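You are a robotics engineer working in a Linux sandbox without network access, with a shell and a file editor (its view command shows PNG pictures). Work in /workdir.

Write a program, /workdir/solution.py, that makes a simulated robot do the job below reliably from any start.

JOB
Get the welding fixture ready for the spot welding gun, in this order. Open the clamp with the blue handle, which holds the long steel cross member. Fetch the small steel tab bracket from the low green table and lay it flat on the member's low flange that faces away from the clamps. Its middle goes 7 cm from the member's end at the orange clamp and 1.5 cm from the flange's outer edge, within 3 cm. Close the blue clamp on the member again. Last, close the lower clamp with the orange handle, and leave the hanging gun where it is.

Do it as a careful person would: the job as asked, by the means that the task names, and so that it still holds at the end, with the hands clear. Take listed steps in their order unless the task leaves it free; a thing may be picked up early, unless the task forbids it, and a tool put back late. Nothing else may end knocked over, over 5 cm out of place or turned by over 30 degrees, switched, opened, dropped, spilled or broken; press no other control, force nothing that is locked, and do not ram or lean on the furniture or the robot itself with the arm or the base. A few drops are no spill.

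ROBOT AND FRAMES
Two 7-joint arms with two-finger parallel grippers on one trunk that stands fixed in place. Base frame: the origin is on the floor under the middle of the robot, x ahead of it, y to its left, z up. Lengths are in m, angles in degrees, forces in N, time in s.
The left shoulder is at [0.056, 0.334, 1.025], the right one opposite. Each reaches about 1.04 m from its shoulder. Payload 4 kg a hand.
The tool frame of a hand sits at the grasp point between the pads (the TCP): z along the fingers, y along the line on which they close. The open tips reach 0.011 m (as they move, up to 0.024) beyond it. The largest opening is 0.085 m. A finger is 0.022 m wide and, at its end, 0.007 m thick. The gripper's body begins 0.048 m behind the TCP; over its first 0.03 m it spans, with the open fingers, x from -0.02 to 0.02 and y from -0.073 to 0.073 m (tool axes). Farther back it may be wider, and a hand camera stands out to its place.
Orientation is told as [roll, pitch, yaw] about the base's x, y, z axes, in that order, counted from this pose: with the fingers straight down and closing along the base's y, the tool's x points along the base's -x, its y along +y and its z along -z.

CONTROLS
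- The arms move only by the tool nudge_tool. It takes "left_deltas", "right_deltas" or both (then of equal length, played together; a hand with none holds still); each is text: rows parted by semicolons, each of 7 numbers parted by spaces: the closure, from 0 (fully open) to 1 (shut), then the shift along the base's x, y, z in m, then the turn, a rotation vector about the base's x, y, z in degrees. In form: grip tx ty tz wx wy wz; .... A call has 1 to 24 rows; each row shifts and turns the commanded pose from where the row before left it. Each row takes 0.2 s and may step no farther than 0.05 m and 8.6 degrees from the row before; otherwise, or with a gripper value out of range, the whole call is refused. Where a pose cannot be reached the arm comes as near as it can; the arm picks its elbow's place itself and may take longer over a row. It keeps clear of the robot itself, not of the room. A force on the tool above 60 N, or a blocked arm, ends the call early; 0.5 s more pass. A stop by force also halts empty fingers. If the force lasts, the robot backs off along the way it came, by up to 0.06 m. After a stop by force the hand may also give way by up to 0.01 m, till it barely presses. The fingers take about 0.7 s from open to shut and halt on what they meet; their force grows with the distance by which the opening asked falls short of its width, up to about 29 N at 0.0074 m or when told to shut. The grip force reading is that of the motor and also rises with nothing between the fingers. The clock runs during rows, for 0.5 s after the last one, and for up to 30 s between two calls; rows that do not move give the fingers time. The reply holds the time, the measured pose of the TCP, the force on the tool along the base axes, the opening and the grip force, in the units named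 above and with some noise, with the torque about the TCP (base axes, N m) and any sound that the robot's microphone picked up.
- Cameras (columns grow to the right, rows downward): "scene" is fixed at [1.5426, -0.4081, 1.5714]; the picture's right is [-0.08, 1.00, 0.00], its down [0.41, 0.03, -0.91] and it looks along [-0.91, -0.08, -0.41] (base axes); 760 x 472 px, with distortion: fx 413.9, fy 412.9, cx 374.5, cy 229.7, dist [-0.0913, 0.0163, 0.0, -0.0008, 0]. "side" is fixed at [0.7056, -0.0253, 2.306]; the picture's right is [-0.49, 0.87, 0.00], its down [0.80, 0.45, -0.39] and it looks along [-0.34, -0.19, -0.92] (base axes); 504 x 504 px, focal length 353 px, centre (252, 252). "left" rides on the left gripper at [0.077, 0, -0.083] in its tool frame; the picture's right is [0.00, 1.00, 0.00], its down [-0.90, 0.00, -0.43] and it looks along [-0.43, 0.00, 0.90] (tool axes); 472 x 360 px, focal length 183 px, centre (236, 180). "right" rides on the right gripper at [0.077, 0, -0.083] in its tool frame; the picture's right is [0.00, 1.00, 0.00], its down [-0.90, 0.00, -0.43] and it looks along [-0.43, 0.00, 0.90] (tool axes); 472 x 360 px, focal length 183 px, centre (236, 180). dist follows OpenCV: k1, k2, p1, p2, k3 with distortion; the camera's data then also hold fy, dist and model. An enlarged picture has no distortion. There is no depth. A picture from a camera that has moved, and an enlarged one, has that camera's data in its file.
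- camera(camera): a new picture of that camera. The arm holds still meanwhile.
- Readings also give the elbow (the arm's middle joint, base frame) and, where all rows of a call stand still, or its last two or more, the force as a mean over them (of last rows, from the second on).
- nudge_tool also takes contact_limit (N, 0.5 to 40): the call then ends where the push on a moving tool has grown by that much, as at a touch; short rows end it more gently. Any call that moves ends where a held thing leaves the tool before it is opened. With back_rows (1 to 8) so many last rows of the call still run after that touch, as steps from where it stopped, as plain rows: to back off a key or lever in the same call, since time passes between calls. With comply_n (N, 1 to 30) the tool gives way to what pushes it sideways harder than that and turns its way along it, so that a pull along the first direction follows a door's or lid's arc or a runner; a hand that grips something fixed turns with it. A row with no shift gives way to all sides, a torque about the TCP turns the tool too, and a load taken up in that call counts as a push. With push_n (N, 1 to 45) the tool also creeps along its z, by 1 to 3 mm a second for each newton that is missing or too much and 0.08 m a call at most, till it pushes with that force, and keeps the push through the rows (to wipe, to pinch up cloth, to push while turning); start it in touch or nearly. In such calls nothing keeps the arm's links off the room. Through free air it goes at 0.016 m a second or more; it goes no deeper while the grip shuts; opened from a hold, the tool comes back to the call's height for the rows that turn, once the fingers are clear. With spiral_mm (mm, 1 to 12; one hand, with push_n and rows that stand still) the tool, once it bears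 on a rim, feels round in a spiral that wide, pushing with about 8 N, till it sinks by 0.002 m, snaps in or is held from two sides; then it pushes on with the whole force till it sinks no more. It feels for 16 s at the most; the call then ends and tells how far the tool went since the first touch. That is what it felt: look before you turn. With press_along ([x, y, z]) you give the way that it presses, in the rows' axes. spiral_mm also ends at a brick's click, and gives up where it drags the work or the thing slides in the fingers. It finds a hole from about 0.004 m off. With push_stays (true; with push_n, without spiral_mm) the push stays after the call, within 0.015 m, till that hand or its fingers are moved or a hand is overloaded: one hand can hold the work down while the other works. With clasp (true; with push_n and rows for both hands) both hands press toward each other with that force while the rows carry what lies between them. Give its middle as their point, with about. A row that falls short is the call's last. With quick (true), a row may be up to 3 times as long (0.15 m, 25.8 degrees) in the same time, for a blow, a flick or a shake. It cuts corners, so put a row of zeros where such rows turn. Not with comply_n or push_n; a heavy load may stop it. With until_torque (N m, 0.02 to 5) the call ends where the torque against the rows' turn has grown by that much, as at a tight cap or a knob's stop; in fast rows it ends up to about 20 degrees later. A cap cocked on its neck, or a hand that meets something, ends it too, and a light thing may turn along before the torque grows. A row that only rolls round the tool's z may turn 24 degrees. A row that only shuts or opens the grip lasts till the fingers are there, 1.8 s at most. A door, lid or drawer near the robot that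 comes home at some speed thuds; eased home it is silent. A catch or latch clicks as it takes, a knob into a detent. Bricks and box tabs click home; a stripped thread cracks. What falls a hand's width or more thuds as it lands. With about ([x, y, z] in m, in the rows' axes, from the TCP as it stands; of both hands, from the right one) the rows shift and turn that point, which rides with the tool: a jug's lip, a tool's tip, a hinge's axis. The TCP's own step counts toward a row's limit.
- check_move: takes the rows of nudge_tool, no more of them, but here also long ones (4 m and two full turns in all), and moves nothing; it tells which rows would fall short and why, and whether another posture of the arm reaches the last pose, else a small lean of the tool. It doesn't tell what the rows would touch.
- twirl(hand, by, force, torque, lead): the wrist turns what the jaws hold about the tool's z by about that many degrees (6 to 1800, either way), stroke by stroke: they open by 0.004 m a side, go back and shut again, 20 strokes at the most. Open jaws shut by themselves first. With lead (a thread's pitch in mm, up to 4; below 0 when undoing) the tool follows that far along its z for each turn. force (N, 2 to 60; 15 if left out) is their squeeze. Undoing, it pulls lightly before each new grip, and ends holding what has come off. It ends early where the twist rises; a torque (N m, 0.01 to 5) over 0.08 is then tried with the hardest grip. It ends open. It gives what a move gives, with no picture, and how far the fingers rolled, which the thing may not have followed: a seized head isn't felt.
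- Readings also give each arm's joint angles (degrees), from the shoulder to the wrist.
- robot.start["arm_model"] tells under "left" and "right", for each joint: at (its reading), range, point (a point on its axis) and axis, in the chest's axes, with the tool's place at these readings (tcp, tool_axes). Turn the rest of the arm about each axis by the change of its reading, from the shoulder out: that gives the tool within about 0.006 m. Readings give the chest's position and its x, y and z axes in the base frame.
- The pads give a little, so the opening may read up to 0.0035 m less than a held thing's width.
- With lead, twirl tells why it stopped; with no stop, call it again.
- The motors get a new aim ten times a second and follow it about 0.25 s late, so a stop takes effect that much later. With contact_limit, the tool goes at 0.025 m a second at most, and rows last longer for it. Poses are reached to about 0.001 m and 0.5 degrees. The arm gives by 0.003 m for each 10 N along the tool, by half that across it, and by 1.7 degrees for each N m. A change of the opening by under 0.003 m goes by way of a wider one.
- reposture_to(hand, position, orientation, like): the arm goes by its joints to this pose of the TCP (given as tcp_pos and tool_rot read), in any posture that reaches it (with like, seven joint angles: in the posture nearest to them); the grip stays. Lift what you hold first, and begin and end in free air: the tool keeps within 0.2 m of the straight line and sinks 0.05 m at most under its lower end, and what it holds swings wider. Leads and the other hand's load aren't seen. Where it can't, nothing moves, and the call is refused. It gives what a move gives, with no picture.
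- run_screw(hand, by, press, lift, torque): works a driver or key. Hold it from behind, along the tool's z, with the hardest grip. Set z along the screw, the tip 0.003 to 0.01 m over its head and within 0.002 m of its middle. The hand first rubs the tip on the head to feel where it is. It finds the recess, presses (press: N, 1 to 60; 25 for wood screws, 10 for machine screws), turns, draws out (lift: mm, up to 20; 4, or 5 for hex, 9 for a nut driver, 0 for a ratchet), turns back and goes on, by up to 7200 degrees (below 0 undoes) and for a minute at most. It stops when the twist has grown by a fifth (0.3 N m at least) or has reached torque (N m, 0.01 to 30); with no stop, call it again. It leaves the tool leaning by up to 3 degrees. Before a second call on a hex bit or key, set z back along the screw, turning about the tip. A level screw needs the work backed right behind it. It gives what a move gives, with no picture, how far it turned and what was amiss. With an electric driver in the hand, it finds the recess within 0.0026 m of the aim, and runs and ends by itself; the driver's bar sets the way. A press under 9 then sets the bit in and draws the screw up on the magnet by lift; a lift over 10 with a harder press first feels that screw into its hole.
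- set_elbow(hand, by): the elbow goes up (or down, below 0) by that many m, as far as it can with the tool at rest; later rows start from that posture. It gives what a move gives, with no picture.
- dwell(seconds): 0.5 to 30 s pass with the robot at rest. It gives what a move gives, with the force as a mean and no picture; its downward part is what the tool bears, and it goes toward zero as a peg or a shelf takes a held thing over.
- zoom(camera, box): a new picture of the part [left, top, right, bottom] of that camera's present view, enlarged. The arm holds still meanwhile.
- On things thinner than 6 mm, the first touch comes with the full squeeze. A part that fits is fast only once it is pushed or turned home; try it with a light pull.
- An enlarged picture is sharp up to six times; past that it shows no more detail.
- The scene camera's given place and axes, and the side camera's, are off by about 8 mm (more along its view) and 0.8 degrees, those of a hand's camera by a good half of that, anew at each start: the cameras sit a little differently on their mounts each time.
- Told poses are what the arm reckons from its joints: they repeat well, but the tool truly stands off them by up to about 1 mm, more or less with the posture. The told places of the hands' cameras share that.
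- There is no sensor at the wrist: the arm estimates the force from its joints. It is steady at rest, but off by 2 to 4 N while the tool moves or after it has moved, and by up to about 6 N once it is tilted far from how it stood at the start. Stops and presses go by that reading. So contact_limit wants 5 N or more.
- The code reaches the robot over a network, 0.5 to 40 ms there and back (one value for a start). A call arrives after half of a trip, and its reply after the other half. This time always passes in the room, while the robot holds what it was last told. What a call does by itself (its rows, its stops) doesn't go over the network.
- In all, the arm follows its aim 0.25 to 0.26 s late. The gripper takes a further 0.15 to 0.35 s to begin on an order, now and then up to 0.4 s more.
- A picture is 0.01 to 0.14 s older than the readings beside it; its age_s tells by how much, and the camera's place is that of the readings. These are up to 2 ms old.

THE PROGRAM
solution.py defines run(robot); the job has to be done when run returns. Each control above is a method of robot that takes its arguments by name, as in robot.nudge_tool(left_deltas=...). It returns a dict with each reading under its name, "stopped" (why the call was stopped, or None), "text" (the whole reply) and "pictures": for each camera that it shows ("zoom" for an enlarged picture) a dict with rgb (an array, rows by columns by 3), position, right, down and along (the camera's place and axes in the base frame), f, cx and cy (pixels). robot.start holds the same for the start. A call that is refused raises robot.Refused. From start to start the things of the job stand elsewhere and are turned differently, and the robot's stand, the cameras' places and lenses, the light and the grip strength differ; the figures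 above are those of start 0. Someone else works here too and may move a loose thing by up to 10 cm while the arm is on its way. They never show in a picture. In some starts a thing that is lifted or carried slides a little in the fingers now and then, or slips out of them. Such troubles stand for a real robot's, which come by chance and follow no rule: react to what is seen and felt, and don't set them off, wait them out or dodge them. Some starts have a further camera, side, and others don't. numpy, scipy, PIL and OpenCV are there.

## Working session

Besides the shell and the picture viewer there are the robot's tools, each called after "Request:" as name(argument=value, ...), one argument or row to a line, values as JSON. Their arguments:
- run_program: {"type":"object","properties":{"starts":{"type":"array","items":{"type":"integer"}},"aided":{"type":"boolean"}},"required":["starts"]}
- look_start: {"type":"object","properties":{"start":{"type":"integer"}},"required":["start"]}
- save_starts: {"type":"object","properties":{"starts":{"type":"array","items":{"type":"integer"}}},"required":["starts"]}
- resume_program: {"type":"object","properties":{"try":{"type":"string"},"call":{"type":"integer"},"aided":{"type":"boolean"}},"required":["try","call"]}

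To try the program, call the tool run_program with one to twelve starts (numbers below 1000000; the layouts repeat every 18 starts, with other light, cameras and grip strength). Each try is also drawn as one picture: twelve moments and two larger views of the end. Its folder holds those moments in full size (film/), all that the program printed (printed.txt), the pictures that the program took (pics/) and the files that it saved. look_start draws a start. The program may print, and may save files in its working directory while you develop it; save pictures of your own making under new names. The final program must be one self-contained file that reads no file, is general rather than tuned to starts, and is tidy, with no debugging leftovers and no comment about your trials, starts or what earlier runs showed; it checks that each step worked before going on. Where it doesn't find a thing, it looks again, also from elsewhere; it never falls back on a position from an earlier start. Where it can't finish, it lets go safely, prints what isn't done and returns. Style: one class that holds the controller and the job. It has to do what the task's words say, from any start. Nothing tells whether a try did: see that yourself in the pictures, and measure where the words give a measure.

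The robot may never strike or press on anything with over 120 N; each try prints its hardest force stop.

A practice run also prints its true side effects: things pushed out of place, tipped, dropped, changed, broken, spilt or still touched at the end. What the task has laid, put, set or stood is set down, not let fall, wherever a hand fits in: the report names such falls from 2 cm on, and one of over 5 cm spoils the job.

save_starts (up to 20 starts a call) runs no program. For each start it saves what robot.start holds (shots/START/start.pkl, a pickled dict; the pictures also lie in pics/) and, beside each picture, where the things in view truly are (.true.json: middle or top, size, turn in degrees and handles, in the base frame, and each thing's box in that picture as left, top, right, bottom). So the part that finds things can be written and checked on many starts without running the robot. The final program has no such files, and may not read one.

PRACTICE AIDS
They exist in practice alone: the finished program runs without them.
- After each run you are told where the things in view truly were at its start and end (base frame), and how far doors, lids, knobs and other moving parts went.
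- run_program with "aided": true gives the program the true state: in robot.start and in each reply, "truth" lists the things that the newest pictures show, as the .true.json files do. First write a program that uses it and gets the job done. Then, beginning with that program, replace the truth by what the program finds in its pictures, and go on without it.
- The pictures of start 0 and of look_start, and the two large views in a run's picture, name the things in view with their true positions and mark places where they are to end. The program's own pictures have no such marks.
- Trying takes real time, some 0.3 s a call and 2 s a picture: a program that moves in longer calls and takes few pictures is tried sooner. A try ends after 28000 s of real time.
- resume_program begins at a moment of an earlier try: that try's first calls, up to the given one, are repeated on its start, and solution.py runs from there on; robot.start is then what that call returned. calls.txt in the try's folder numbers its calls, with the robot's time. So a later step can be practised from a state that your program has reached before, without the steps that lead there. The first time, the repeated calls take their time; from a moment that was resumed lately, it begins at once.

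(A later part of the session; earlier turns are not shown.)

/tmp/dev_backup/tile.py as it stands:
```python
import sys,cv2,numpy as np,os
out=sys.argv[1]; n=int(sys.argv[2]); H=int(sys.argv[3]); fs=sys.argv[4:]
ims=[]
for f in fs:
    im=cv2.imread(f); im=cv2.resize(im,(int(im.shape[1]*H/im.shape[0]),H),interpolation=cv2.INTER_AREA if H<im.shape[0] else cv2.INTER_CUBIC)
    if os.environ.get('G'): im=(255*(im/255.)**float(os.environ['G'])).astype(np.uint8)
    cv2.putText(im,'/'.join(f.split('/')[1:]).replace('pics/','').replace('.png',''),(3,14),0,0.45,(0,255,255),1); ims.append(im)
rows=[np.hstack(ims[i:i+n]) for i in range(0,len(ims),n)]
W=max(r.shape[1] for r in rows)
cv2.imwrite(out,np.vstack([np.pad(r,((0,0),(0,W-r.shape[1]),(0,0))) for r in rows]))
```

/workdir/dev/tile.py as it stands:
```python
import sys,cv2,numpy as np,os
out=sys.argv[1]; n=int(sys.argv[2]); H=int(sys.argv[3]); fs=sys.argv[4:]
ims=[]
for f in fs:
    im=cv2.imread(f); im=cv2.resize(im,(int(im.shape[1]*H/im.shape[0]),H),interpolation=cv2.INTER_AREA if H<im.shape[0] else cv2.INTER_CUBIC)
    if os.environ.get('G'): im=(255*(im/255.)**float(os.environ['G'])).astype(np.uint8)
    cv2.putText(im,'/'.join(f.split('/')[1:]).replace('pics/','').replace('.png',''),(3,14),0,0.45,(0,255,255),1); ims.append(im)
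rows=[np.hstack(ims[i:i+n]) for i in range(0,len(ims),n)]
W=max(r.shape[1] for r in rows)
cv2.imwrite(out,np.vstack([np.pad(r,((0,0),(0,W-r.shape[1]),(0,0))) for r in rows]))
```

Request:
run_program(
  starts=[7023,7024,7025,7026,7027,7028,7029,7030,7031],
)

```text
start 7023: the program ran to its end; ended at 224 s after 85 calls; force stops 0; side effects: none; picture: runs/031_start7023/film.png
truly, at the start (base frame, m): blue clamp handle middle [0.637, 0.142, 1.278], turned to -0.0 degrees (shut 0.0, open 88.0); steel tab bracket middle [0.742, 0.534, 0.591], turned 135.0 degrees; weld spot on the fixture's member top [0.679, 0.365, 1.068], turned 135.0 degrees; orange clamp handle middle [0.403, 0.393, 0.88], turned to 88.0 degrees (shut 0.0, open 88.0); orange clamp arm middle [0.46, 0.336, 0.936], turned to 88.0 degrees (shut -3.0, open 91.0); steel cross member middle [0.7, 0.262, 1.084], turned 135.0 degrees; blue clamp arm middle [0.699, 0.204, 1.185], turned to -0.2 degrees (shut -3.0, open 91.0)
truly, at the end (base frame, m): blue clamp handle middle [0.637, 0.142, 1.278], turned to -0.0 degrees (shut 0.0, open 88.0); steel tab bracket middle [0.681, 0.368, 1.078], turned -45.0 degrees; weld spot on the fixture's member top [0.679, 0.365, 1.068], turned 135.0 degrees; orange clamp handle middle [0.459, 0.337, 0.954], turned to -0.0 degrees (shut 0.0, open 88.0); orange clamp arm middle [0.501, 0.295, 0.875], turned to -0.6 degrees (shut -3.0, open 91.0); steel cross member middle [0.7, 0.262, 1.084], turned 135.0 degrees; blue clamp arm middle [0.699, 0.204, 1.185], turned to -0.2 degrees (shut -3.0, open 91.0)
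truly, parts that move: blue clamp handle turns from 0 (shut) to 88 (open) degrees: -0 at the start, -0 to 87.7 on the way, -0 at the end; orange clamp handle turns from 0 (shut) to 88 (open) degrees: 88 at the start, -0 to 88 on the way, -0 at the end; orange clamp arm turns from -3 (shut) to 91 (open) degrees: 88 at the start, -0.6 to 88 on the way, -0.6 at the end; blue clamp arm turns from -3 (shut) to 91 (open) degrees: -0.2 at the start, -0.2 to 87.5 on the way, -0.2 at the end; rack roller turns from 0 (shut) to 360 (open) degrees: -1.7 at the start, -1.7 to -1.7 on the way, -1.7 at the end; moving electrode arm turns from 0 (shut) to 5 (open) degrees: -0 at the start, -0 to -0 on the way, -0 at the end

start 7024: the program ran to its end; ended at 240 s after 89 calls; force stops 0; side effects: none; picture: runs/031_start7024/film.png
truly, at the start (base frame, m): blue clamp handle middle [0.501, -0.6, 1.278], turned to -0.0 degrees (shut 0.0, open 88.0); steel tab bracket middle [0.796, -0.408, 0.591], turned 90.0 degrees; weld spot on the fixture's member top [0.688, -0.472, 1.068], turned 90.0 degrees; orange clamp handle middle [0.513, -0.257, 0.88], turned to 88.0 degrees (shut 0.0, open 88.0); orange clamp arm middle [0.513, -0.338, 0.936], turned to 88.0 degrees (shut -3.0, open 91.0); steel cross member middle [0.63, -0.56, 1.084], turned 90.0 degrees; blue clamp arm middle [0.589, -0.6, 1.185], turned to -0.2 degrees (shut -3.0, open 91.0)
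truly, at the end (base frame, m): blue clamp handle middle [0.501, -0.6, 1.278], turned to -0.0 degrees (shut 0.0, open 88.0); steel tab bracket middle [0.687, -0.469, 1.078], turned 89.0 degrees; weld spot on the fixture's member top [0.688, -0.472, 1.068], turned 90.0 degrees; orange clamp handle middle [0.513, -0.336, 0.954], turned to -0.0 degrees (shut 0.0, open 88.0); orange clamp arm middle [0.513, -0.395, 0.875], turned to -0.6 degrees (shut -3.0, open 91.0); steel cross member middle [0.63, -0.56, 1.084], turned 90.0 degrees; blue clamp arm middle [0.589, -0.6, 1.185], turned to -0.2 degrees (shut -3.0, open 91.0)
truly, parts that move: blue clamp handle turns from 0 (shut) to 88 (open) degrees: -0 at the start, -0 to 87.8 on the way, -0 at the end; orange clamp handle turns from 0 (shut) to 88 (open) degrees: 88 at the start, -0 to 88 on the way, -0 at the end; orange clamp arm turns from -3 (shut) to 91 (open) degrees: 88 at the start, -0.6 to 88 on the way, -0.6 at the end; blue clamp arm turns from -3 (shut) to 91 (open) degrees: -0.2 at the start, -0.2 to 87.7 on the way, -0.2 at the end; rack roller turns from 0 (shut) to 360 (open) degrees: -1.7 at the start, -1.7 to -1.7 on the way, -1.7 at the end

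start 7025: the program ran to its end; ended at 178 s after 73 calls; force stops 0; side effects: none; picture: runs/031_start7025/film.png
truly, at the start (base frame, m): blue clamp handle middle [0.451, -0.75, 1.278], turned to -0.0 degrees (shut 0.0, open 88.0); steel tab bracket middle [0.654, -0.505, 0.591], turned 90.0 degrees; weld spot on the fixture's member top [0.638, -0.622, 1.068], turned 90.0 degrees; orange clamp handle middle [0.463, -0.407, 0.88], turned to 88.0 degrees (shut 0.0, open 88.0); rack roller middle [0.625, 0.573, 0.882], turned to 0.0 degrees (shut 0.0, open 360.0); rack roller middle [0.625, 0.67, 0.903], turned to 0.0 degrees (shut 0.0, open 360.0); rack roller middle [0.625, 0.475, 0.861], turned to -2.0 degrees (shut 0.0, open 360.0); blue clamp arm middle [0.539, -0.75, 1.185], turned to -0.2 degrees (shut -3.0, open 91.0); orange clamp arm middle [0.463, -0.488, 0.936], turned to 88.0 degrees (shut -3.0, open 91.0); rack roller middle [0.625, 0.768, 0.924], turned to 0.0 degrees (shut 0.0, open 360.0); steel cross member middle [0.58, -0.71, 1.084], turned 90.0 degrees; rack roller middle [0.625, 0.377, 0.841], turned to -1.9 degrees (shut 0.0, open 360.0)
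truly, at the end (base frame, m): blue clamp handle middle [0.451, -0.75, 1.278], turned to -0.0 degrees (shut 0.0, open 88.0); steel tab bracket middle [0.639, -0.619, 1.078], turned 89.0 degrees; weld spot on the fixture's member top [0.638, -0.622, 1.068], turned 90.0 degrees; orange clamp handle middle [0.463, -0.486, 0.954], turned to -0.0 degrees (shut 0.0, open 88.0); rack roller middle [0.625, 0.573, 0.882], turned to 0.0 degrees (shut 0.0, open 360.0); rack roller middle [0.625, 0.67, 0.903], turned to 0.0 degrees (shut 0.0, open 360.0); rack roller middle [0.625, 0.475, 0.861], turned to -2.0 degrees (shut 0.0, open 360.0); blue clamp arm middle [0.539, -0.75, 1.185], turned to -0.2 degrees (shut -3.0, open 91.0); orange clamp arm middle [0.463, -0.545, 0.875], turned to -0.6 degrees (shut -3.0, open 91.0); rack roller middle [0.625, 0.768, 0.924], turned to 0.0 degrees (shut 0.0, open 360.0); steel cross member middle [0.58, -0.71, 1.084], turned 90.0 degrees; rack roller middle [0.625, 0.377, 0.841], turned to -1.9 degrees (shut 0.0, open 360.0)
truly, parts that move: blue clamp handle turns from 0 (shut) to 88 (open) degrees: -0 at the start, -0 to 87.4 on the way, -0 at the end; orange clamp handle turns from 0 (shut) to 88 (open) degrees: 88 at the start, -0 to 88 on the way, -0 at the end; rack roller turns from 0 (shut) to 360 (open) degrees: 0 at the start, 0 to 0 on the way, 0 at the end; rack roller turns from 0 (shut) to 360 (open) degrees: 0 at the start, 0 to 0 on the way, 0 at the end; rack roller turns from 0 (shut) to 360 (open) degrees: -2 at the start, -2 to -2 on the way, -2 at the end; blue clamp arm turns from -3 (shut) to 91 (open) degrees: -0.2 at the start, -0.2 to 87 on the way, -0.2 at the end; orange clamp arm turns from -3 (shut) to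 91 (open) degrees: 88 at the start, -0.6 to 88 on the way, -0.6 at the end; rack roller turns from 0 (shut) to 360 (open) degrees: 0 at the start, 0 to 0 on the way, 0 at the end

start 7026: the program ran to its end; ended at 200 s after 76 calls; force stops 0; side effects: none; picture: runs/031_start7026/film.png
truly, at the start (base frame, m): blue clamp handle middle [0.451, -0.65, 1.278], turned to -0.0 degrees (shut 0.0, open 88.0); steel tab bracket middle [0.664, -0.439, 0.591], turned 90.0 degrees; weld spot on the fixture's member top [0.638, -0.522, 1.068], turned 90.0 degrees; orange clamp handle middle [0.463, -0.307, 0.88], turned to 88.0 degrees (shut 0.0, open 88.0); orange clamp arm middle [0.463, -0.388, 0.936], turned to 88.0 degrees (shut -3.0, open 91.0); steel cross member middle [0.58, -0.61, 1.084], turned 90.0 degrees; rack roller middle [0.625, 0.584, 0.43], turned to 0.0 degrees (shut 0.0, open 360.0); rack roller middle [0.625, 0.485, 0.421], turned to 0.0 degrees (shut 0.0, open 360.0); blue clamp arm middle [0.539, -0.65, 1.185], turned to -0.2 degrees (shut -3.0, open 91.0); rack roller middle [0.625, 0.684, 0.439], turned to 0.0 degrees (shut 0.0, open 360.0); rack roller middle [0.625, 0.385, 0.412], turned to 0.0 degrees (shut 0.0, open 360.0); rack roller middle [0.625, 0.285, 0.404], turned to 0.0 degrees (shut 0.0, open 360.0)
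truly, at the end (base frame, m): blue clamp handle middle [0.451, -0.65, 1.278], turned to -0.0 degrees (shut 0.0, open 88.0); steel tab bracket middle [0.638, -0.519, 1.078], turned 90.0 degrees; weld spot on the fixture's member top [0.638, -0.522, 1.068], turned 90.0 degrees; orange clamp handle middle [0.463, -0.386, 0.954], turned to -0.0 degrees (shut 0.0, open 88.0); orange clamp arm middle [0.463, -0.445, 0.875], turned to -0.6 degrees (shut -3.0, open 91.0); steel cross member middle [0.58, -0.61, 1.084], turned 90.0 degrees; rack roller middle [0.625, 0.584, 0.43], turned to 0.0 degrees (shut 0.0, open 360.0); rack roller middle [0.625, 0.485, 0.421], turned to 0.0 degrees (shut 0.0, open 360.0); blue clamp arm middle [0.539, -0.65, 1.185], turned to -0.2 degrees (shut -3.0, open 91.0); rack roller middle [0.625, 0.684, 0.439], turned to 0.0 degrees (shut 0.0, open 360.0); rack roller middle [0.625, 0.385, 0.412], turned to 0.0 degrees (shut 0.0, open 360.0); rack roller middle [0.625, 0.285, 0.404], turned to 0.0 degrees (shut 0.0, open 360.0)
truly, parts that move: blue clamp handle turns from 0 (shut) to 88 (open) degrees: -0 at the start, -0 to 87.6 on the way, -0 at the end; orange clamp handle turns from 0 (shut) to 88 (open) degrees: 88 at the start, -0 to 88 on the way, -0 at the end; orange clamp arm turns from -3 (shut) to 91 (open) degrees: 88 at the start, -0.6 to 88 on the way, -0.6 at the end; rack roller turns from 0 (shut) to 360 (open) degrees: 0 at the start, 0 to 0 on the way, 0 at the end; rack roller turns from 0 (shut) to 360 (open) degrees: 0 at the start, 0 to 0 on the way, 0 at the end; blue clamp arm turns from -3 (shut) to 91 (open) degrees: -0.2 at the start, -0.2 to 87.3 on the way, -0.2 at the end; rack roller turns from 0 (shut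) to 360 (open) degrees: 0 at the start, 0 to 0 on the way, 0 at the end; rack roller turns from 0 (shut) to 360 (open) degrees: 0 at the start, 0 to 0 on the way, 0 at the end

start 7027: the program ran to its end; ended at 244 s after 88 calls; force stops 0; side effects: none; picture: runs/031_start7027/film.png
truly, at the start (base frame, m): blue clamp handle middle [0.637, 0.142, 1.278], turned to -0.0 degrees (shut 0.0, open 88.0); steel tab bracket middle [0.642, 0.477, 0.591], turned 135.0 degrees; weld spot on the fixture's member top [0.679, 0.365, 1.068], turned 135.0 degrees; orange clamp handle middle [0.403, 0.393, 0.88], turned to 88.0 degrees (shut 0.0, open 88.0); orange clamp arm middle [0.46, 0.336, 0.936], turned to 88.0 degrees (shut -3.0, open 91.0); steel cross member middle [0.7, 0.262, 1.084], turned 135.0 degrees; blue clamp arm middle [0.699, 0.204, 1.185], turned to -0.2 degrees (shut -3.0, open 91.0)
truly, at the end (base frame, m): blue clamp handle middle [0.637, 0.142, 1.278], turned to -0.0 degrees (shut 0.0, open 88.0); steel tab bracket middle [0.677, 0.367, 1.078], turned 135.0 degrees; weld spot on the fixture's member top [0.679, 0.365, 1.068], turned 135.0 degrees; orange clamp handle middle [0.459, 0.337, 0.954], turned to -0.0 degrees (shut 0.0, open 88.0); orange clamp arm middle [0.501, 0.295, 0.875], turned to -0.6 degrees (shut -3.0, open 91.0); steel cross member middle [0.7, 0.262, 1.084], turned 135.0 degrees; blue clamp arm middle [0.699, 0.204, 1.185], turned to -0.2 degrees (shut -3.0, open 91.0)
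truly, parts that move: blue clamp handle turns from 0 (shut) to 88 (open) degrees: -0 at the start, -0 to 87 on the way, -0 at the end; orange clamp handle turns from 0 (shut) to 88 (open) degrees: 88 at the start, -0 to 88 on the way, -0 at the end; orange clamp arm turns from -3 (shut) to 91 (open) degrees: 88 at the start, -0.6 to 88 on the way, -0.6 at the end; blue clamp arm turns from -3 (shut) to 91 (open) degrees: -0.2 at the start, -0.2 to 86.3 on the way, -0.2 at the end; rack roller turns from 0 (shut) to 360 (open) degrees: -1.7 at the start, -1.7 to -1.7 on the way, -1.7 at the end

start 7028: the program ran to its end; ended at 187 s after 75 calls; force stops 0; side effects: none; picture: runs/031_start7028/film.png
truly, at the start (base frame, m): blue clamp handle middle [0.451, -0.75, 1.278], turned to -0.0 degrees (shut 0.0, open 88.0); steel tab bracket middle [0.721, -0.55, 0.591], turned 90.0 degrees; weld spot on the fixture's member top [0.638, -0.622, 1.068], turned 90.0 degrees; orange clamp handle middle [0.463, -0.407, 0.88], turned to 88.0 degrees (shut 0.0, open 88.0); rack roller middle [0.625, 0.573, 0.882], turned to 0.0 degrees (shut 0.0, open 360.0); rack roller middle [0.625, 0.67, 0.903], turned to 0.0 degrees (shut 0.0, open 360.0); rack roller middle [0.625, 0.475, 0.861], turned to -2.0 degrees (shut 0.0, open 360.0); blue clamp arm middle [0.539, -0.75, 1.185], turned to -0.2 degrees (shut -3.0, open 91.0); orange clamp arm middle [0.463, -0.488, 0.936], turned to 88.0 degrees (shut -3.0, open 91.0); rack roller middle [0.625, 0.768, 0.924], turned to 0.0 degrees (shut 0.0, open 360.0); steel cross member middle [0.58, -0.71, 1.084], turned 90.0 degrees; rack roller middle [0.625, 0.377, 0.841], turned to -1.9 degrees (shut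 0.0, open 360.0)
truly, at the end (base frame, m): blue clamp handle middle [0.451, -0.75, 1.278], turned to -0.0 degrees (shut 0.0, open 88.0); steel tab bracket middle [0.636, -0.619, 1.078], turned 90.0 degrees; weld spot on the fixture's member top [0.638, -0.622, 1.068], turned 90.0 degrees; orange clamp handle middle [0.463, -0.486, 0.954], turned to -0.0 degrees (shut 0.0, open 88.0); rack roller middle [0.625, 0.573, 0.882], turned to 0.0 degrees (shut 0.0, open 360.0); rack roller middle [0.625, 0.67, 0.903], turned to 0.0 degrees (shut 0.0, open 360.0); rack roller middle [0.625, 0.475, 0.861], turned to -2.0 degrees (shut 0.0, open 360.0); blue clamp arm middle [0.539, -0.75, 1.185], turned to -0.2 degrees (shut -3.0, open 91.0); orange clamp arm middle [0.463, -0.545, 0.875], turned to -0.6 degrees (shut -3.0, open 91.0); rack roller middle [0.625, 0.768, 0.924], turned to 0.0 degrees (shut 0.0, open 360.0); steel cross member middle [0.58, -0.71, 1.084], turned 90.0 degrees; rack roller middle [0.625, 0.377, 0.841], turned to -1.9 degrees (shut 0.0, open 360.0)
truly, parts that move: blue clamp handle turns from 0 (shut) to 88 (open) degrees: -0 at the start, -0 to 88 on the way, -0 at the end; orange clamp handle turns from 0 (shut) to 88 (open) degrees: 88 at the start, -0 to 88 on the way, -0 at the end; rack roller turns from 0 (shut) to 360 (open) degrees: 0 at the start, 0 to 0 on the way, 0 at the end; rack roller turns from 0 (shut) to 360 (open) degrees: 0 at the start, 0 to 0 on the way, 0 at the end; rack roller turns from 0 (shut) to 360 (open) degrees: -2 at the start, -2 to -2 on the way, -2 at the end; blue clamp arm turns from -3 (shut) to 91 (open) degrees: -0.2 at the start, -0.2 to 88 on the way, -0.2 at the end; orange clamp arm turns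 from -3 (shut) to 91 (open) degrees: 88 at the start, -0.6 to 88 on the way, -0.6 at the end; rack roller turns from 0 (shut) to 360 (open) degrees: 0 at the start, 0 to 0 on the way, 0 at the end

start 7029: the program ran to its end; ended at 198 s after 76 calls; force stops 0; side effects: none; picture: runs/031_start7029/film.png
truly, at the start (base frame, m): blue clamp handle middle [0.5, 0.601, 1.278], turned to -0.0 degrees (shut 0.0, open 88.0); steel tab bracket middle [0.291, 0.827, 0.591], turned -180.0 degrees; weld spot on the fixture's member top [0.372, 0.788, 1.068], turned -180.0 degrees; orange clamp handle middle [0.157, 0.613, 0.88], turned to 88.0 degrees (shut 0.0, open 88.0); orange clamp arm middle [0.238, 0.613, 0.936], turned to 88.0 degrees (shut -3.0, open 91.0); steel cross member middle [0.46, 0.73, 1.084], turned 180.0 degrees; blue clamp arm middle [0.5, 0.689, 1.185], turned to -0.2 degrees (shut -3.0, open 91.0)
truly, at the end (base frame, m): blue clamp handle middle [0.5, 0.601, 1.278], turned to -0.0 degrees (shut 0.0, open 88.0); steel tab bracket middle [0.371, 0.791, 1.078], turned 179.0 degrees; weld spot on the fixture's member top [0.372, 0.788, 1.068], turned -180.0 degrees; orange clamp handle middle [0.236, 0.613, 0.954], turned to -0.0 degrees (shut 0.0, open 88.0); orange clamp arm middle [0.295, 0.613, 0.875], turned to -0.6 degrees (shut -3.0, open 91.0); steel cross member middle [0.46, 0.73, 1.084], turned 180.0 degrees; blue clamp arm middle [0.5, 0.689, 1.185], turned to -0.2 degrees (shut -3.0, open 91.0)
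truly, parts that move: blue clamp handle turns from 0 (shut) to 88 (open) degrees: -0 at the start, -0 to 87.8 on the way, -0 at the end; orange clamp handle turns from 0 (shut) to 88 (open) degrees: 88 at the start, 0 to 88 on the way, -0 at the end; orange clamp arm turns from -3 (shut) to 91 (open) degrees: 88 at the start, -0.6 to 88 on the way, -0.6 at the end; blue clamp arm turns from -3 (shut) to 91 (open) degrees: -0.2 at the start, -0.2 to 87.7 on the way, -0.2 at the end; rack roller turns from 0 (shut) to 360 (open) degrees: -1.7 at the start, -1.7 to -1.7 on the way, -1.7 at the end

start 7030: the program ran to its end; ended at 197 s after 73 calls; force stops 0; side effects: none; picture: runs/031_start7030/film.png
truly, at the start (base frame, m): blue clamp handle middle [0.451, -0.65, 1.278], turned to -0.0 degrees (shut 0.0, open 88.0); steel tab bracket middle [0.662, -0.451, 0.591], turned 90.0 degrees; weld spot on the fixture's member top [0.638, -0.522, 1.068], turned 90.0 degrees; orange clamp handle middle [0.463, -0.307, 0.88], turned to 88.0 degrees (shut 0.0, open 88.0); rack roller middle [0.625, 0.584, 0.43], turned to 0.0 degrees (shut 0.0, open 360.0); rack roller middle [0.625, 0.485, 0.421], turned to 0.0 degrees (shut 0.0, open 360.0); blue clamp arm middle [0.539, -0.65, 1.185], turned to -0.2 degrees (shut -3.0, open 91.0); rack roller middle [0.625, 0.385, 0.412], turned to 0.0 degrees (shut 0.0, open 360.0); steel cross member middle [0.58, -0.61, 1.084], turned 90.0 degrees; orange clamp arm middle [0.463, -0.388, 0.936], turned to 88.0 degrees (shut -3.0, open 91.0); rack roller middle [0.625, 0.285, 0.404], turned to 0.0 degrees (shut 0.0, open 360.0)
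truly, at the end (base frame, m): blue clamp handle middle [0.451, -0.65, 1.278], turned to -0.0 degrees (shut 0.0, open 88.0); steel tab bracket middle [0.639, -0.52, 1.078], turned 90.0 degrees; weld spot on the fixture's member top [0.638, -0.522, 1.068], turned 90.0 degrees; orange clamp handle middle [0.463, -0.386, 0.954], turned to -0.0 degrees (shut 0.0, open 88.0); rack roller middle [0.625, 0.584, 0.43], turned to 0.0 degrees (shut 0.0, open 360.0); rack roller middle [0.625, 0.485, 0.421], turned to 0.0 degrees (shut 0.0, open 360.0); blue clamp arm middle [0.539, -0.65, 1.185], turned to -0.2 degrees (shut -3.0, open 91.0); rack roller middle [0.625, 0.385, 0.412], turned to 0.0 degrees (shut 0.0, open 360.0); steel cross member middle [0.58, -0.61, 1.084], turned 90.0 degrees; orange clamp arm middle [0.463, -0.445, 0.875], turned to -0.6 degrees (shut -3.0, open 91.0); rack roller middle [0.625, 0.285, 0.404], turned to 0.0 degrees (shut 0.0, open 360.0)
truly, parts that move: blue clamp handle turns from 0 (shut) to 88 (open) degrees: -0 at the start, -0 to 87.9 on the way, -0 at the end; orange clamp handle turns from 0 (shut) to 88 (open) degrees: 88 at the start, -0 to 88 on the way, -0 at the end; rack roller turns from 0 (shut) to 360 (open) degrees: 0 at the start, 0 to 0 on the way, 0 at the end; rack roller turns from 0 (shut) to 360 (open) degrees: 0 at the start, 0 to 0 on the way, 0 at the end; blue clamp arm turns from -3 (shut) to 91 (open) degrees: -0.2 at the start, -0.2 to 87.9 on the way, -0.2 at the end; rack roller turns from 0 (shut) to 360 (open) degrees: 0 at the start, 0 to 0 on the way, 0 at the end; orange clamp arm turns from -3 (shut) to 91 (open) degrees: 88 at the start, -0.6 to 88 on the way, -0.6 at the end; rack roller turns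 from 0 (shut) to 360 (open) degrees: 0 at the start, 0 to 0 on the way, 0 at the end

start 7031: the program ran to its end; ended at 173 s after 71 calls; force stops 0; side effects: none; picture: runs/031_start7031/film.png
truly, at the start (base frame, m): blue clamp handle middle [0.451, -0.65, 1.278], turned to -0.0 degrees (shut 0.0, open 88.0); steel tab bracket middle [0.742, -0.439, 0.591], turned 90.0 degrees; weld spot on the fixture's member top [0.638, -0.522, 1.068], turned 90.0 degrees; orange clamp handle middle [0.463, -0.307, 0.88], turned to 88.0 degrees (shut 0.0, open 88.0); rack roller middle [0.625, 0.584, 0.43], turned to 0.0 degrees (shut 0.0, open 360.0); rack roller middle [0.625, 0.485, 0.421], turned to 0.0 degrees (shut 0.0, open 360.0); rack roller middle [0.625, 0.684, 0.439], turned to 0.0 degrees (shut 0.0, open 360.0); blue clamp arm middle [0.539, -0.65, 1.185], turned to -0.2 degrees (shut -3.0, open 91.0); rack roller middle [0.625, 0.385, 0.412], turned to 0.0 degrees (shut 0.0, open 360.0); steel cross member middle [0.58, -0.61, 1.084], turned 90.0 degrees; rack roller middle [0.625, 0.783, 0.447], turned to 0.0 degrees (shut 0.0, open 360.0); orange clamp arm middle [0.463, -0.388, 0.936], turned to 88.0 degrees (shut -3.0, open 91.0); rack roller middle [0.625, 0.285, 0.404], turned to 0.0 degrees (shut 0.0, open 360.0)
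truly, at the end (base frame, m): blue clamp handle middle [0.451, -0.65, 1.278], turned to -0.0 degrees (shut 0.0, open 88.0); steel tab bracket middle [0.639, -0.521, 1.078], turned 90.0 degrees; weld spot on the fixture's member top [0.638, -0.522, 1.068], turned 90.0 degrees; orange clamp handle middle [0.463, -0.386, 0.954], turned to 0.0 degrees (shut 0.0, open 88.0); rack roller middle [0.625, 0.584, 0.43], turned to 0.0 degrees (shut 0.0, open 360.0); rack roller middle [0.625, 0.485, 0.421], turned to 0.0 degrees (shut 0.0, open 360.0); rack roller middle [0.625, 0.684, 0.439], turned to 0.0 degrees (shut 0.0, open 360.0); blue clamp arm middle [0.539, -0.65, 1.185], turned to -0.2 degrees (shut -3.0, open 91.0); rack roller middle [0.625, 0.385, 0.412], turned to 0.0 degrees (shut 0.0, open 360.0); steel cross member middle [0.58, -0.61, 1.084], turned 90.0 degrees; rack roller middle [0.625, 0.783, 0.447], turned to 0.0 degrees (shut 0.0, open 360.0); orange clamp arm middle [0.463, -0.445, 0.875], turned to -0.6 degrees (shut -3.0, open 91.0); rack roller middle [0.625, 0.285, 0.404], turned to 0.0 degrees (shut 0.0, open 360.0)
truly, parts that move: blue clamp handle turns from 0 (shut) to 88 (open) degrees: -0 at the start, -0 to 88 on the way, -0 at the end; orange clamp handle turns from 0 (shut) to 88 (open) degrees: 88 at the start, 0 to 88 on the way, 0 at the end; rack roller turns from 0 (shut) to 360 (open) degrees: 0 at the start, 0 to 0 on the way, 0 at the end; rack roller turns from 0 (shut) to 360 (open) degrees: 0 at the start, 0 to 0 on the way, 0 at the end; rack roller turns from 0 (shut) to 360 (open) degrees: 0 at the start, 0 to 0 on the way, 0 at the end; blue clamp arm turns from -3 (shut) to 91 (open) degrees: -0.2 at the start, -0.2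 to 88 on the way, -0.2 at the end; rack roller turns from 0 (shut) to 360 (open) degrees: 0 at the start, 0 to 0 on the way, 0 at the end; rack roller turns from 0 (shut) to 360 (open) degrees: 0 at the start, 0 to 0 on the way, 0 at the end
```

```bash
cd /workdir && for d in runs/03[01]_*; do echo -n "${d: -4} "; awk '{printf "%s", substr($4,1,1)}' $d/calls.txt; echo " $(cat $d/printed.txt)"; done; md5sum solution.py runs/031_start7031/solution.py
```

```text
7014 zzrrcrzrznrnnnnnnnnzrrrrcznrznnnnnznznnnnznrrrrnnnnnnnnznrrnnnnnnnzrrzrznrrr 
7015 zzrrcrzrrznrnnnnnnnnzrrrrcznrznnnnnznznnnnznrrrrnnnnnnnnznrrnnnnnnnzrrzrznrrr 
7016 zzrzrzrznrnnnnnnnnzrrrrcznrznnnnnznznnnnznrrrrnnnnnnnnznrrnnnnnnnzrrzrznrr 
7017 zzrzrzrznrrnnnnnnnnzrrcznrznnnnnznznnnnznrrrnnnnnnnnznrrnnnnnnncrrzrznr 
7018 zzrzrzrznrrnnnnnnnnzrrcznrznnnnnznznnnnznrrrnnnnnnnnznrrnnnnnnncrrzrznr 
7019 zzrrcrrzrznrrrrnnnnnnnnzrrcznrrznnnnnznznnnnznrrrrnnnnnnnnznrrrnnnnnnnzrrzrrznrrrr 
7020 zzrzrzrrznrrnnnnnnnnzrrcznrrznnnnnznznnnnznrrnnnnnnnnznrrnnnnnnncrrzrznr 
7021 zzrzrzrrrznrrnnnnnnnnzrrcznrznnnnnznznnnnznrrrnnnnnnnnznrrnnnnnnncrrzrznr 
7022 zzrzrrzrznrnnnnnnnnzrrrcznrznnnnnznznnnnznrrrnnnnnnnnznrrrnnnnnnncrrzrrznr 
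7023 zzrrcrrcrrznrrnnnnnnnnzrrrcznrzrcznrznnnnnznznnnnzrznrrrnnnnnnnnznrrnnnnnnnzrrrzrznrr 
7024 zzrzrrzrrrznrrrnnnnnnnnzrrcznrznnnnnrcznrznnnnnznznnnnznrrrnnnnnnnnznrrnnnnnnnncrrzrrrznr 
7025 zzrzrzrznrrnnnnnnnnzrrrcznrrznnnnnznznnnnznrrrnnnnnnnnznrrnnnnnnncrrzrznr 
7026 zzzrcrzrrznrrrnnnnnnnnzrrrrcznrrznnnnnznznnnnznrrnnnnnnnnznrrnnnnnnncrrzrznr 
7027 zzrrzrzrznrrnnnnnnnnzrrrrcznrznnnnnrcznrznnnnnznznnnnznrrrrnnnnnnnnznrrrnnnnnnncrrzrznrr 
7028 zzrzrzrznrrrnnnnnnnnzrrrcznrrznnnnnznznnnnznrrrrnnnnnnnnznrrnnnnnnncrrzrznr 
7029 zzrzrrzrznrrnnnnnnnnzrrrrcznrrrznnnnnznznnnnznrrrnnnnnnnnznrrnnnnnnncrrzrznr 
7030 zzrzrzrrznrrrnnnnnnnnzrrcznrrznnnnnznznnnnznrrnnnnnnnnznrrnnnnnnncrrzrznr 
7031 zzrzrzrrznrrnnnnnnnnzrrcznrznnnnnznznnnnznrrnnnnnnnnznrrnnnnnnncrrzrznr 
8cf5346667e95a98aab245751e8e8d39  solution.py
8cf5346667e95a98aab245751e8e8d39  runs/031_start7031/solution.py
```

View /workdir/runs/031_start7023/film.png

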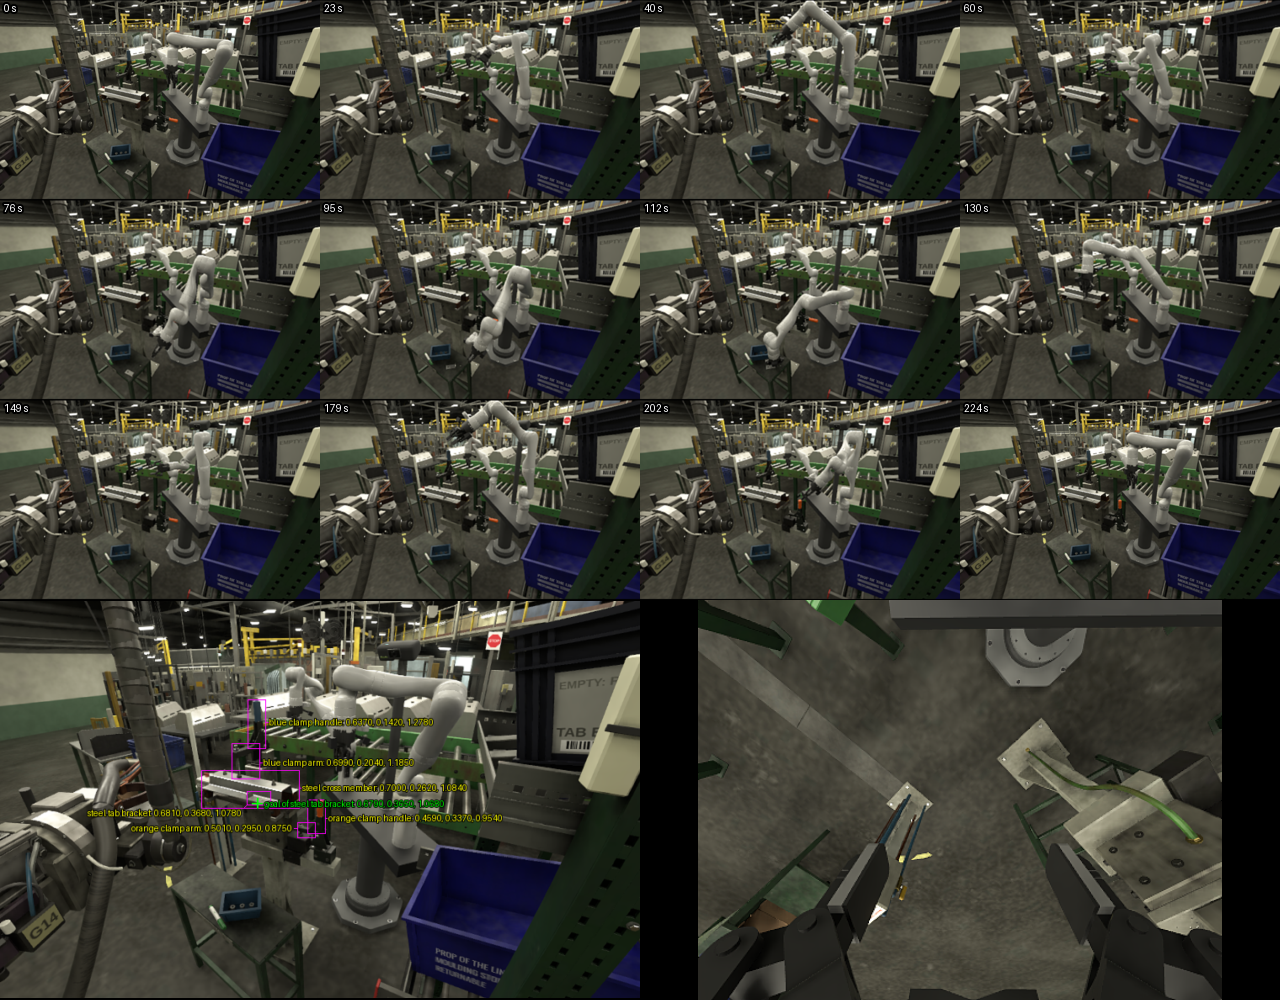

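```bash
cd /workdir && for d in runs/029_start5012:28 runs/031_start7024:31 runs/031_start7027:30; do n=${d#*:}; echo ${d%:*}; sed -n "$n,$((n+6))p" ${d%:*}/calls.txt | tr '\n' ';'; echo; done; echo normal; sed -n "42,48p" runs/031_start7024/calls.txt | tr '\n' ';'; echo; F=""; for s in 7023 7024 7027; do F="$F $(ls runs/031_start$s/pics/*.png | tail -n +11 | head -6)"; done; G=0.7 python3 dev/tile.py /tmp/p.png 6 190 $F $(ls runs/030_start7014/pics/*.png | tail -n +11 | head -6)
```

```text
runs/029_start5012
28 77.4 s zoom;29 78.6 s nudge_tool;30 81.3 s nudge_tool;31 83.0 s nudge_tool;32 84.9 s nudge_tool;33 86.1 s nudge_tool;34 88.6 s reposture_to;
runs/031_start7024
31 94.7 s zoom;32 95.9 s nudge_tool;33 98.6 s nudge_tool;34 100.3 s nudge_tool;35 102.3 s nudge_tool;36 103.6 s nudge_tool;37 108.9 s reposture_to;
runs/031_start7027
30 95.7 s zoom;31 97.0 s nudge_tool;32 99.5 s nudge_tool;33 101.2 s nudge_tool;34 102.9 s nudge_tool;35 104.0 s nudge_tool;36 109.6 s reposture_to;
normal
42 124.5 s zoom;43 125.7 s nudge_tool;44 128.2 s nudge_tool;45 130.3 s nudge_tool;46 131.8 s nudge_tool;47 137.2 s nudge_tool;48 137.3 s zoom;
```

View /tmp/p.png

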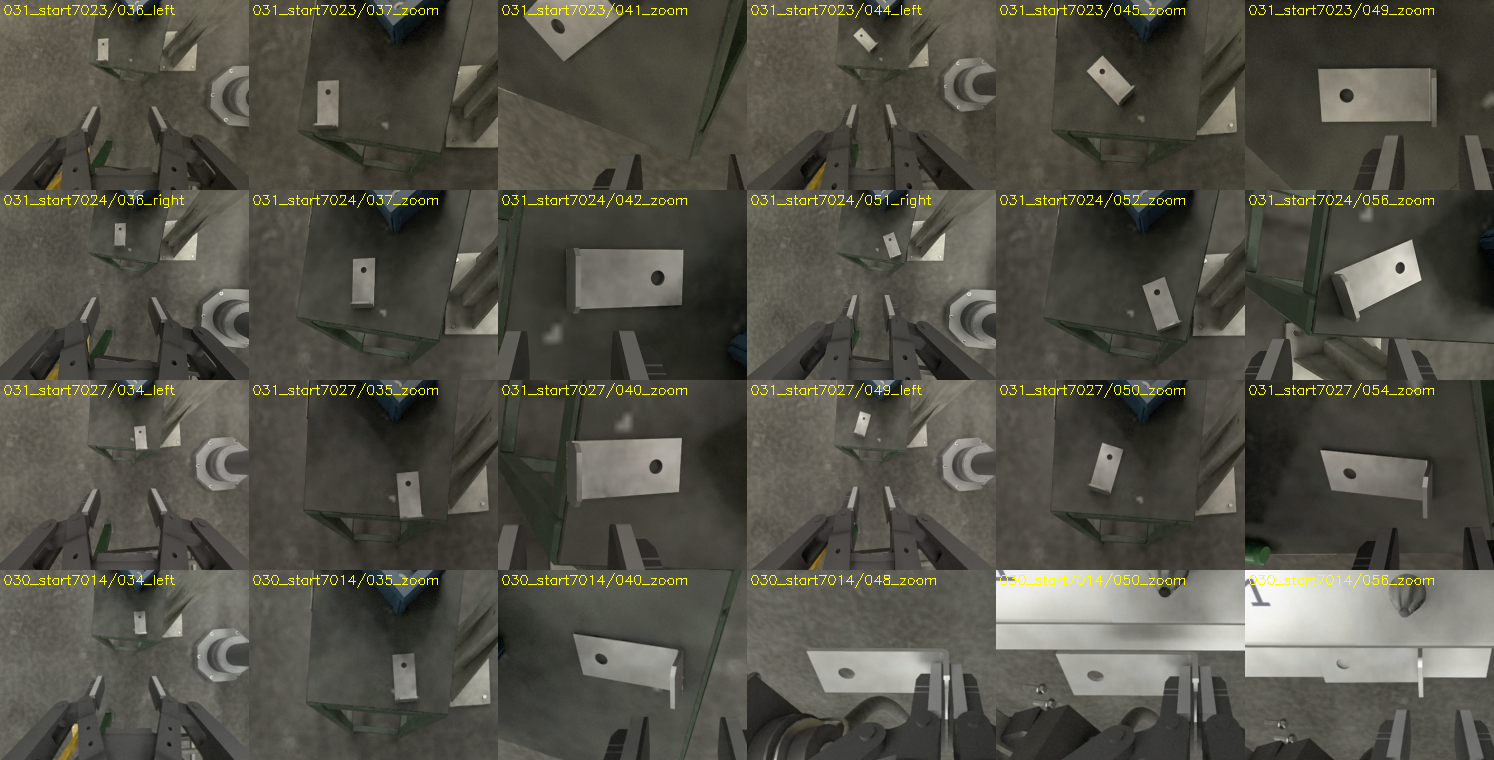

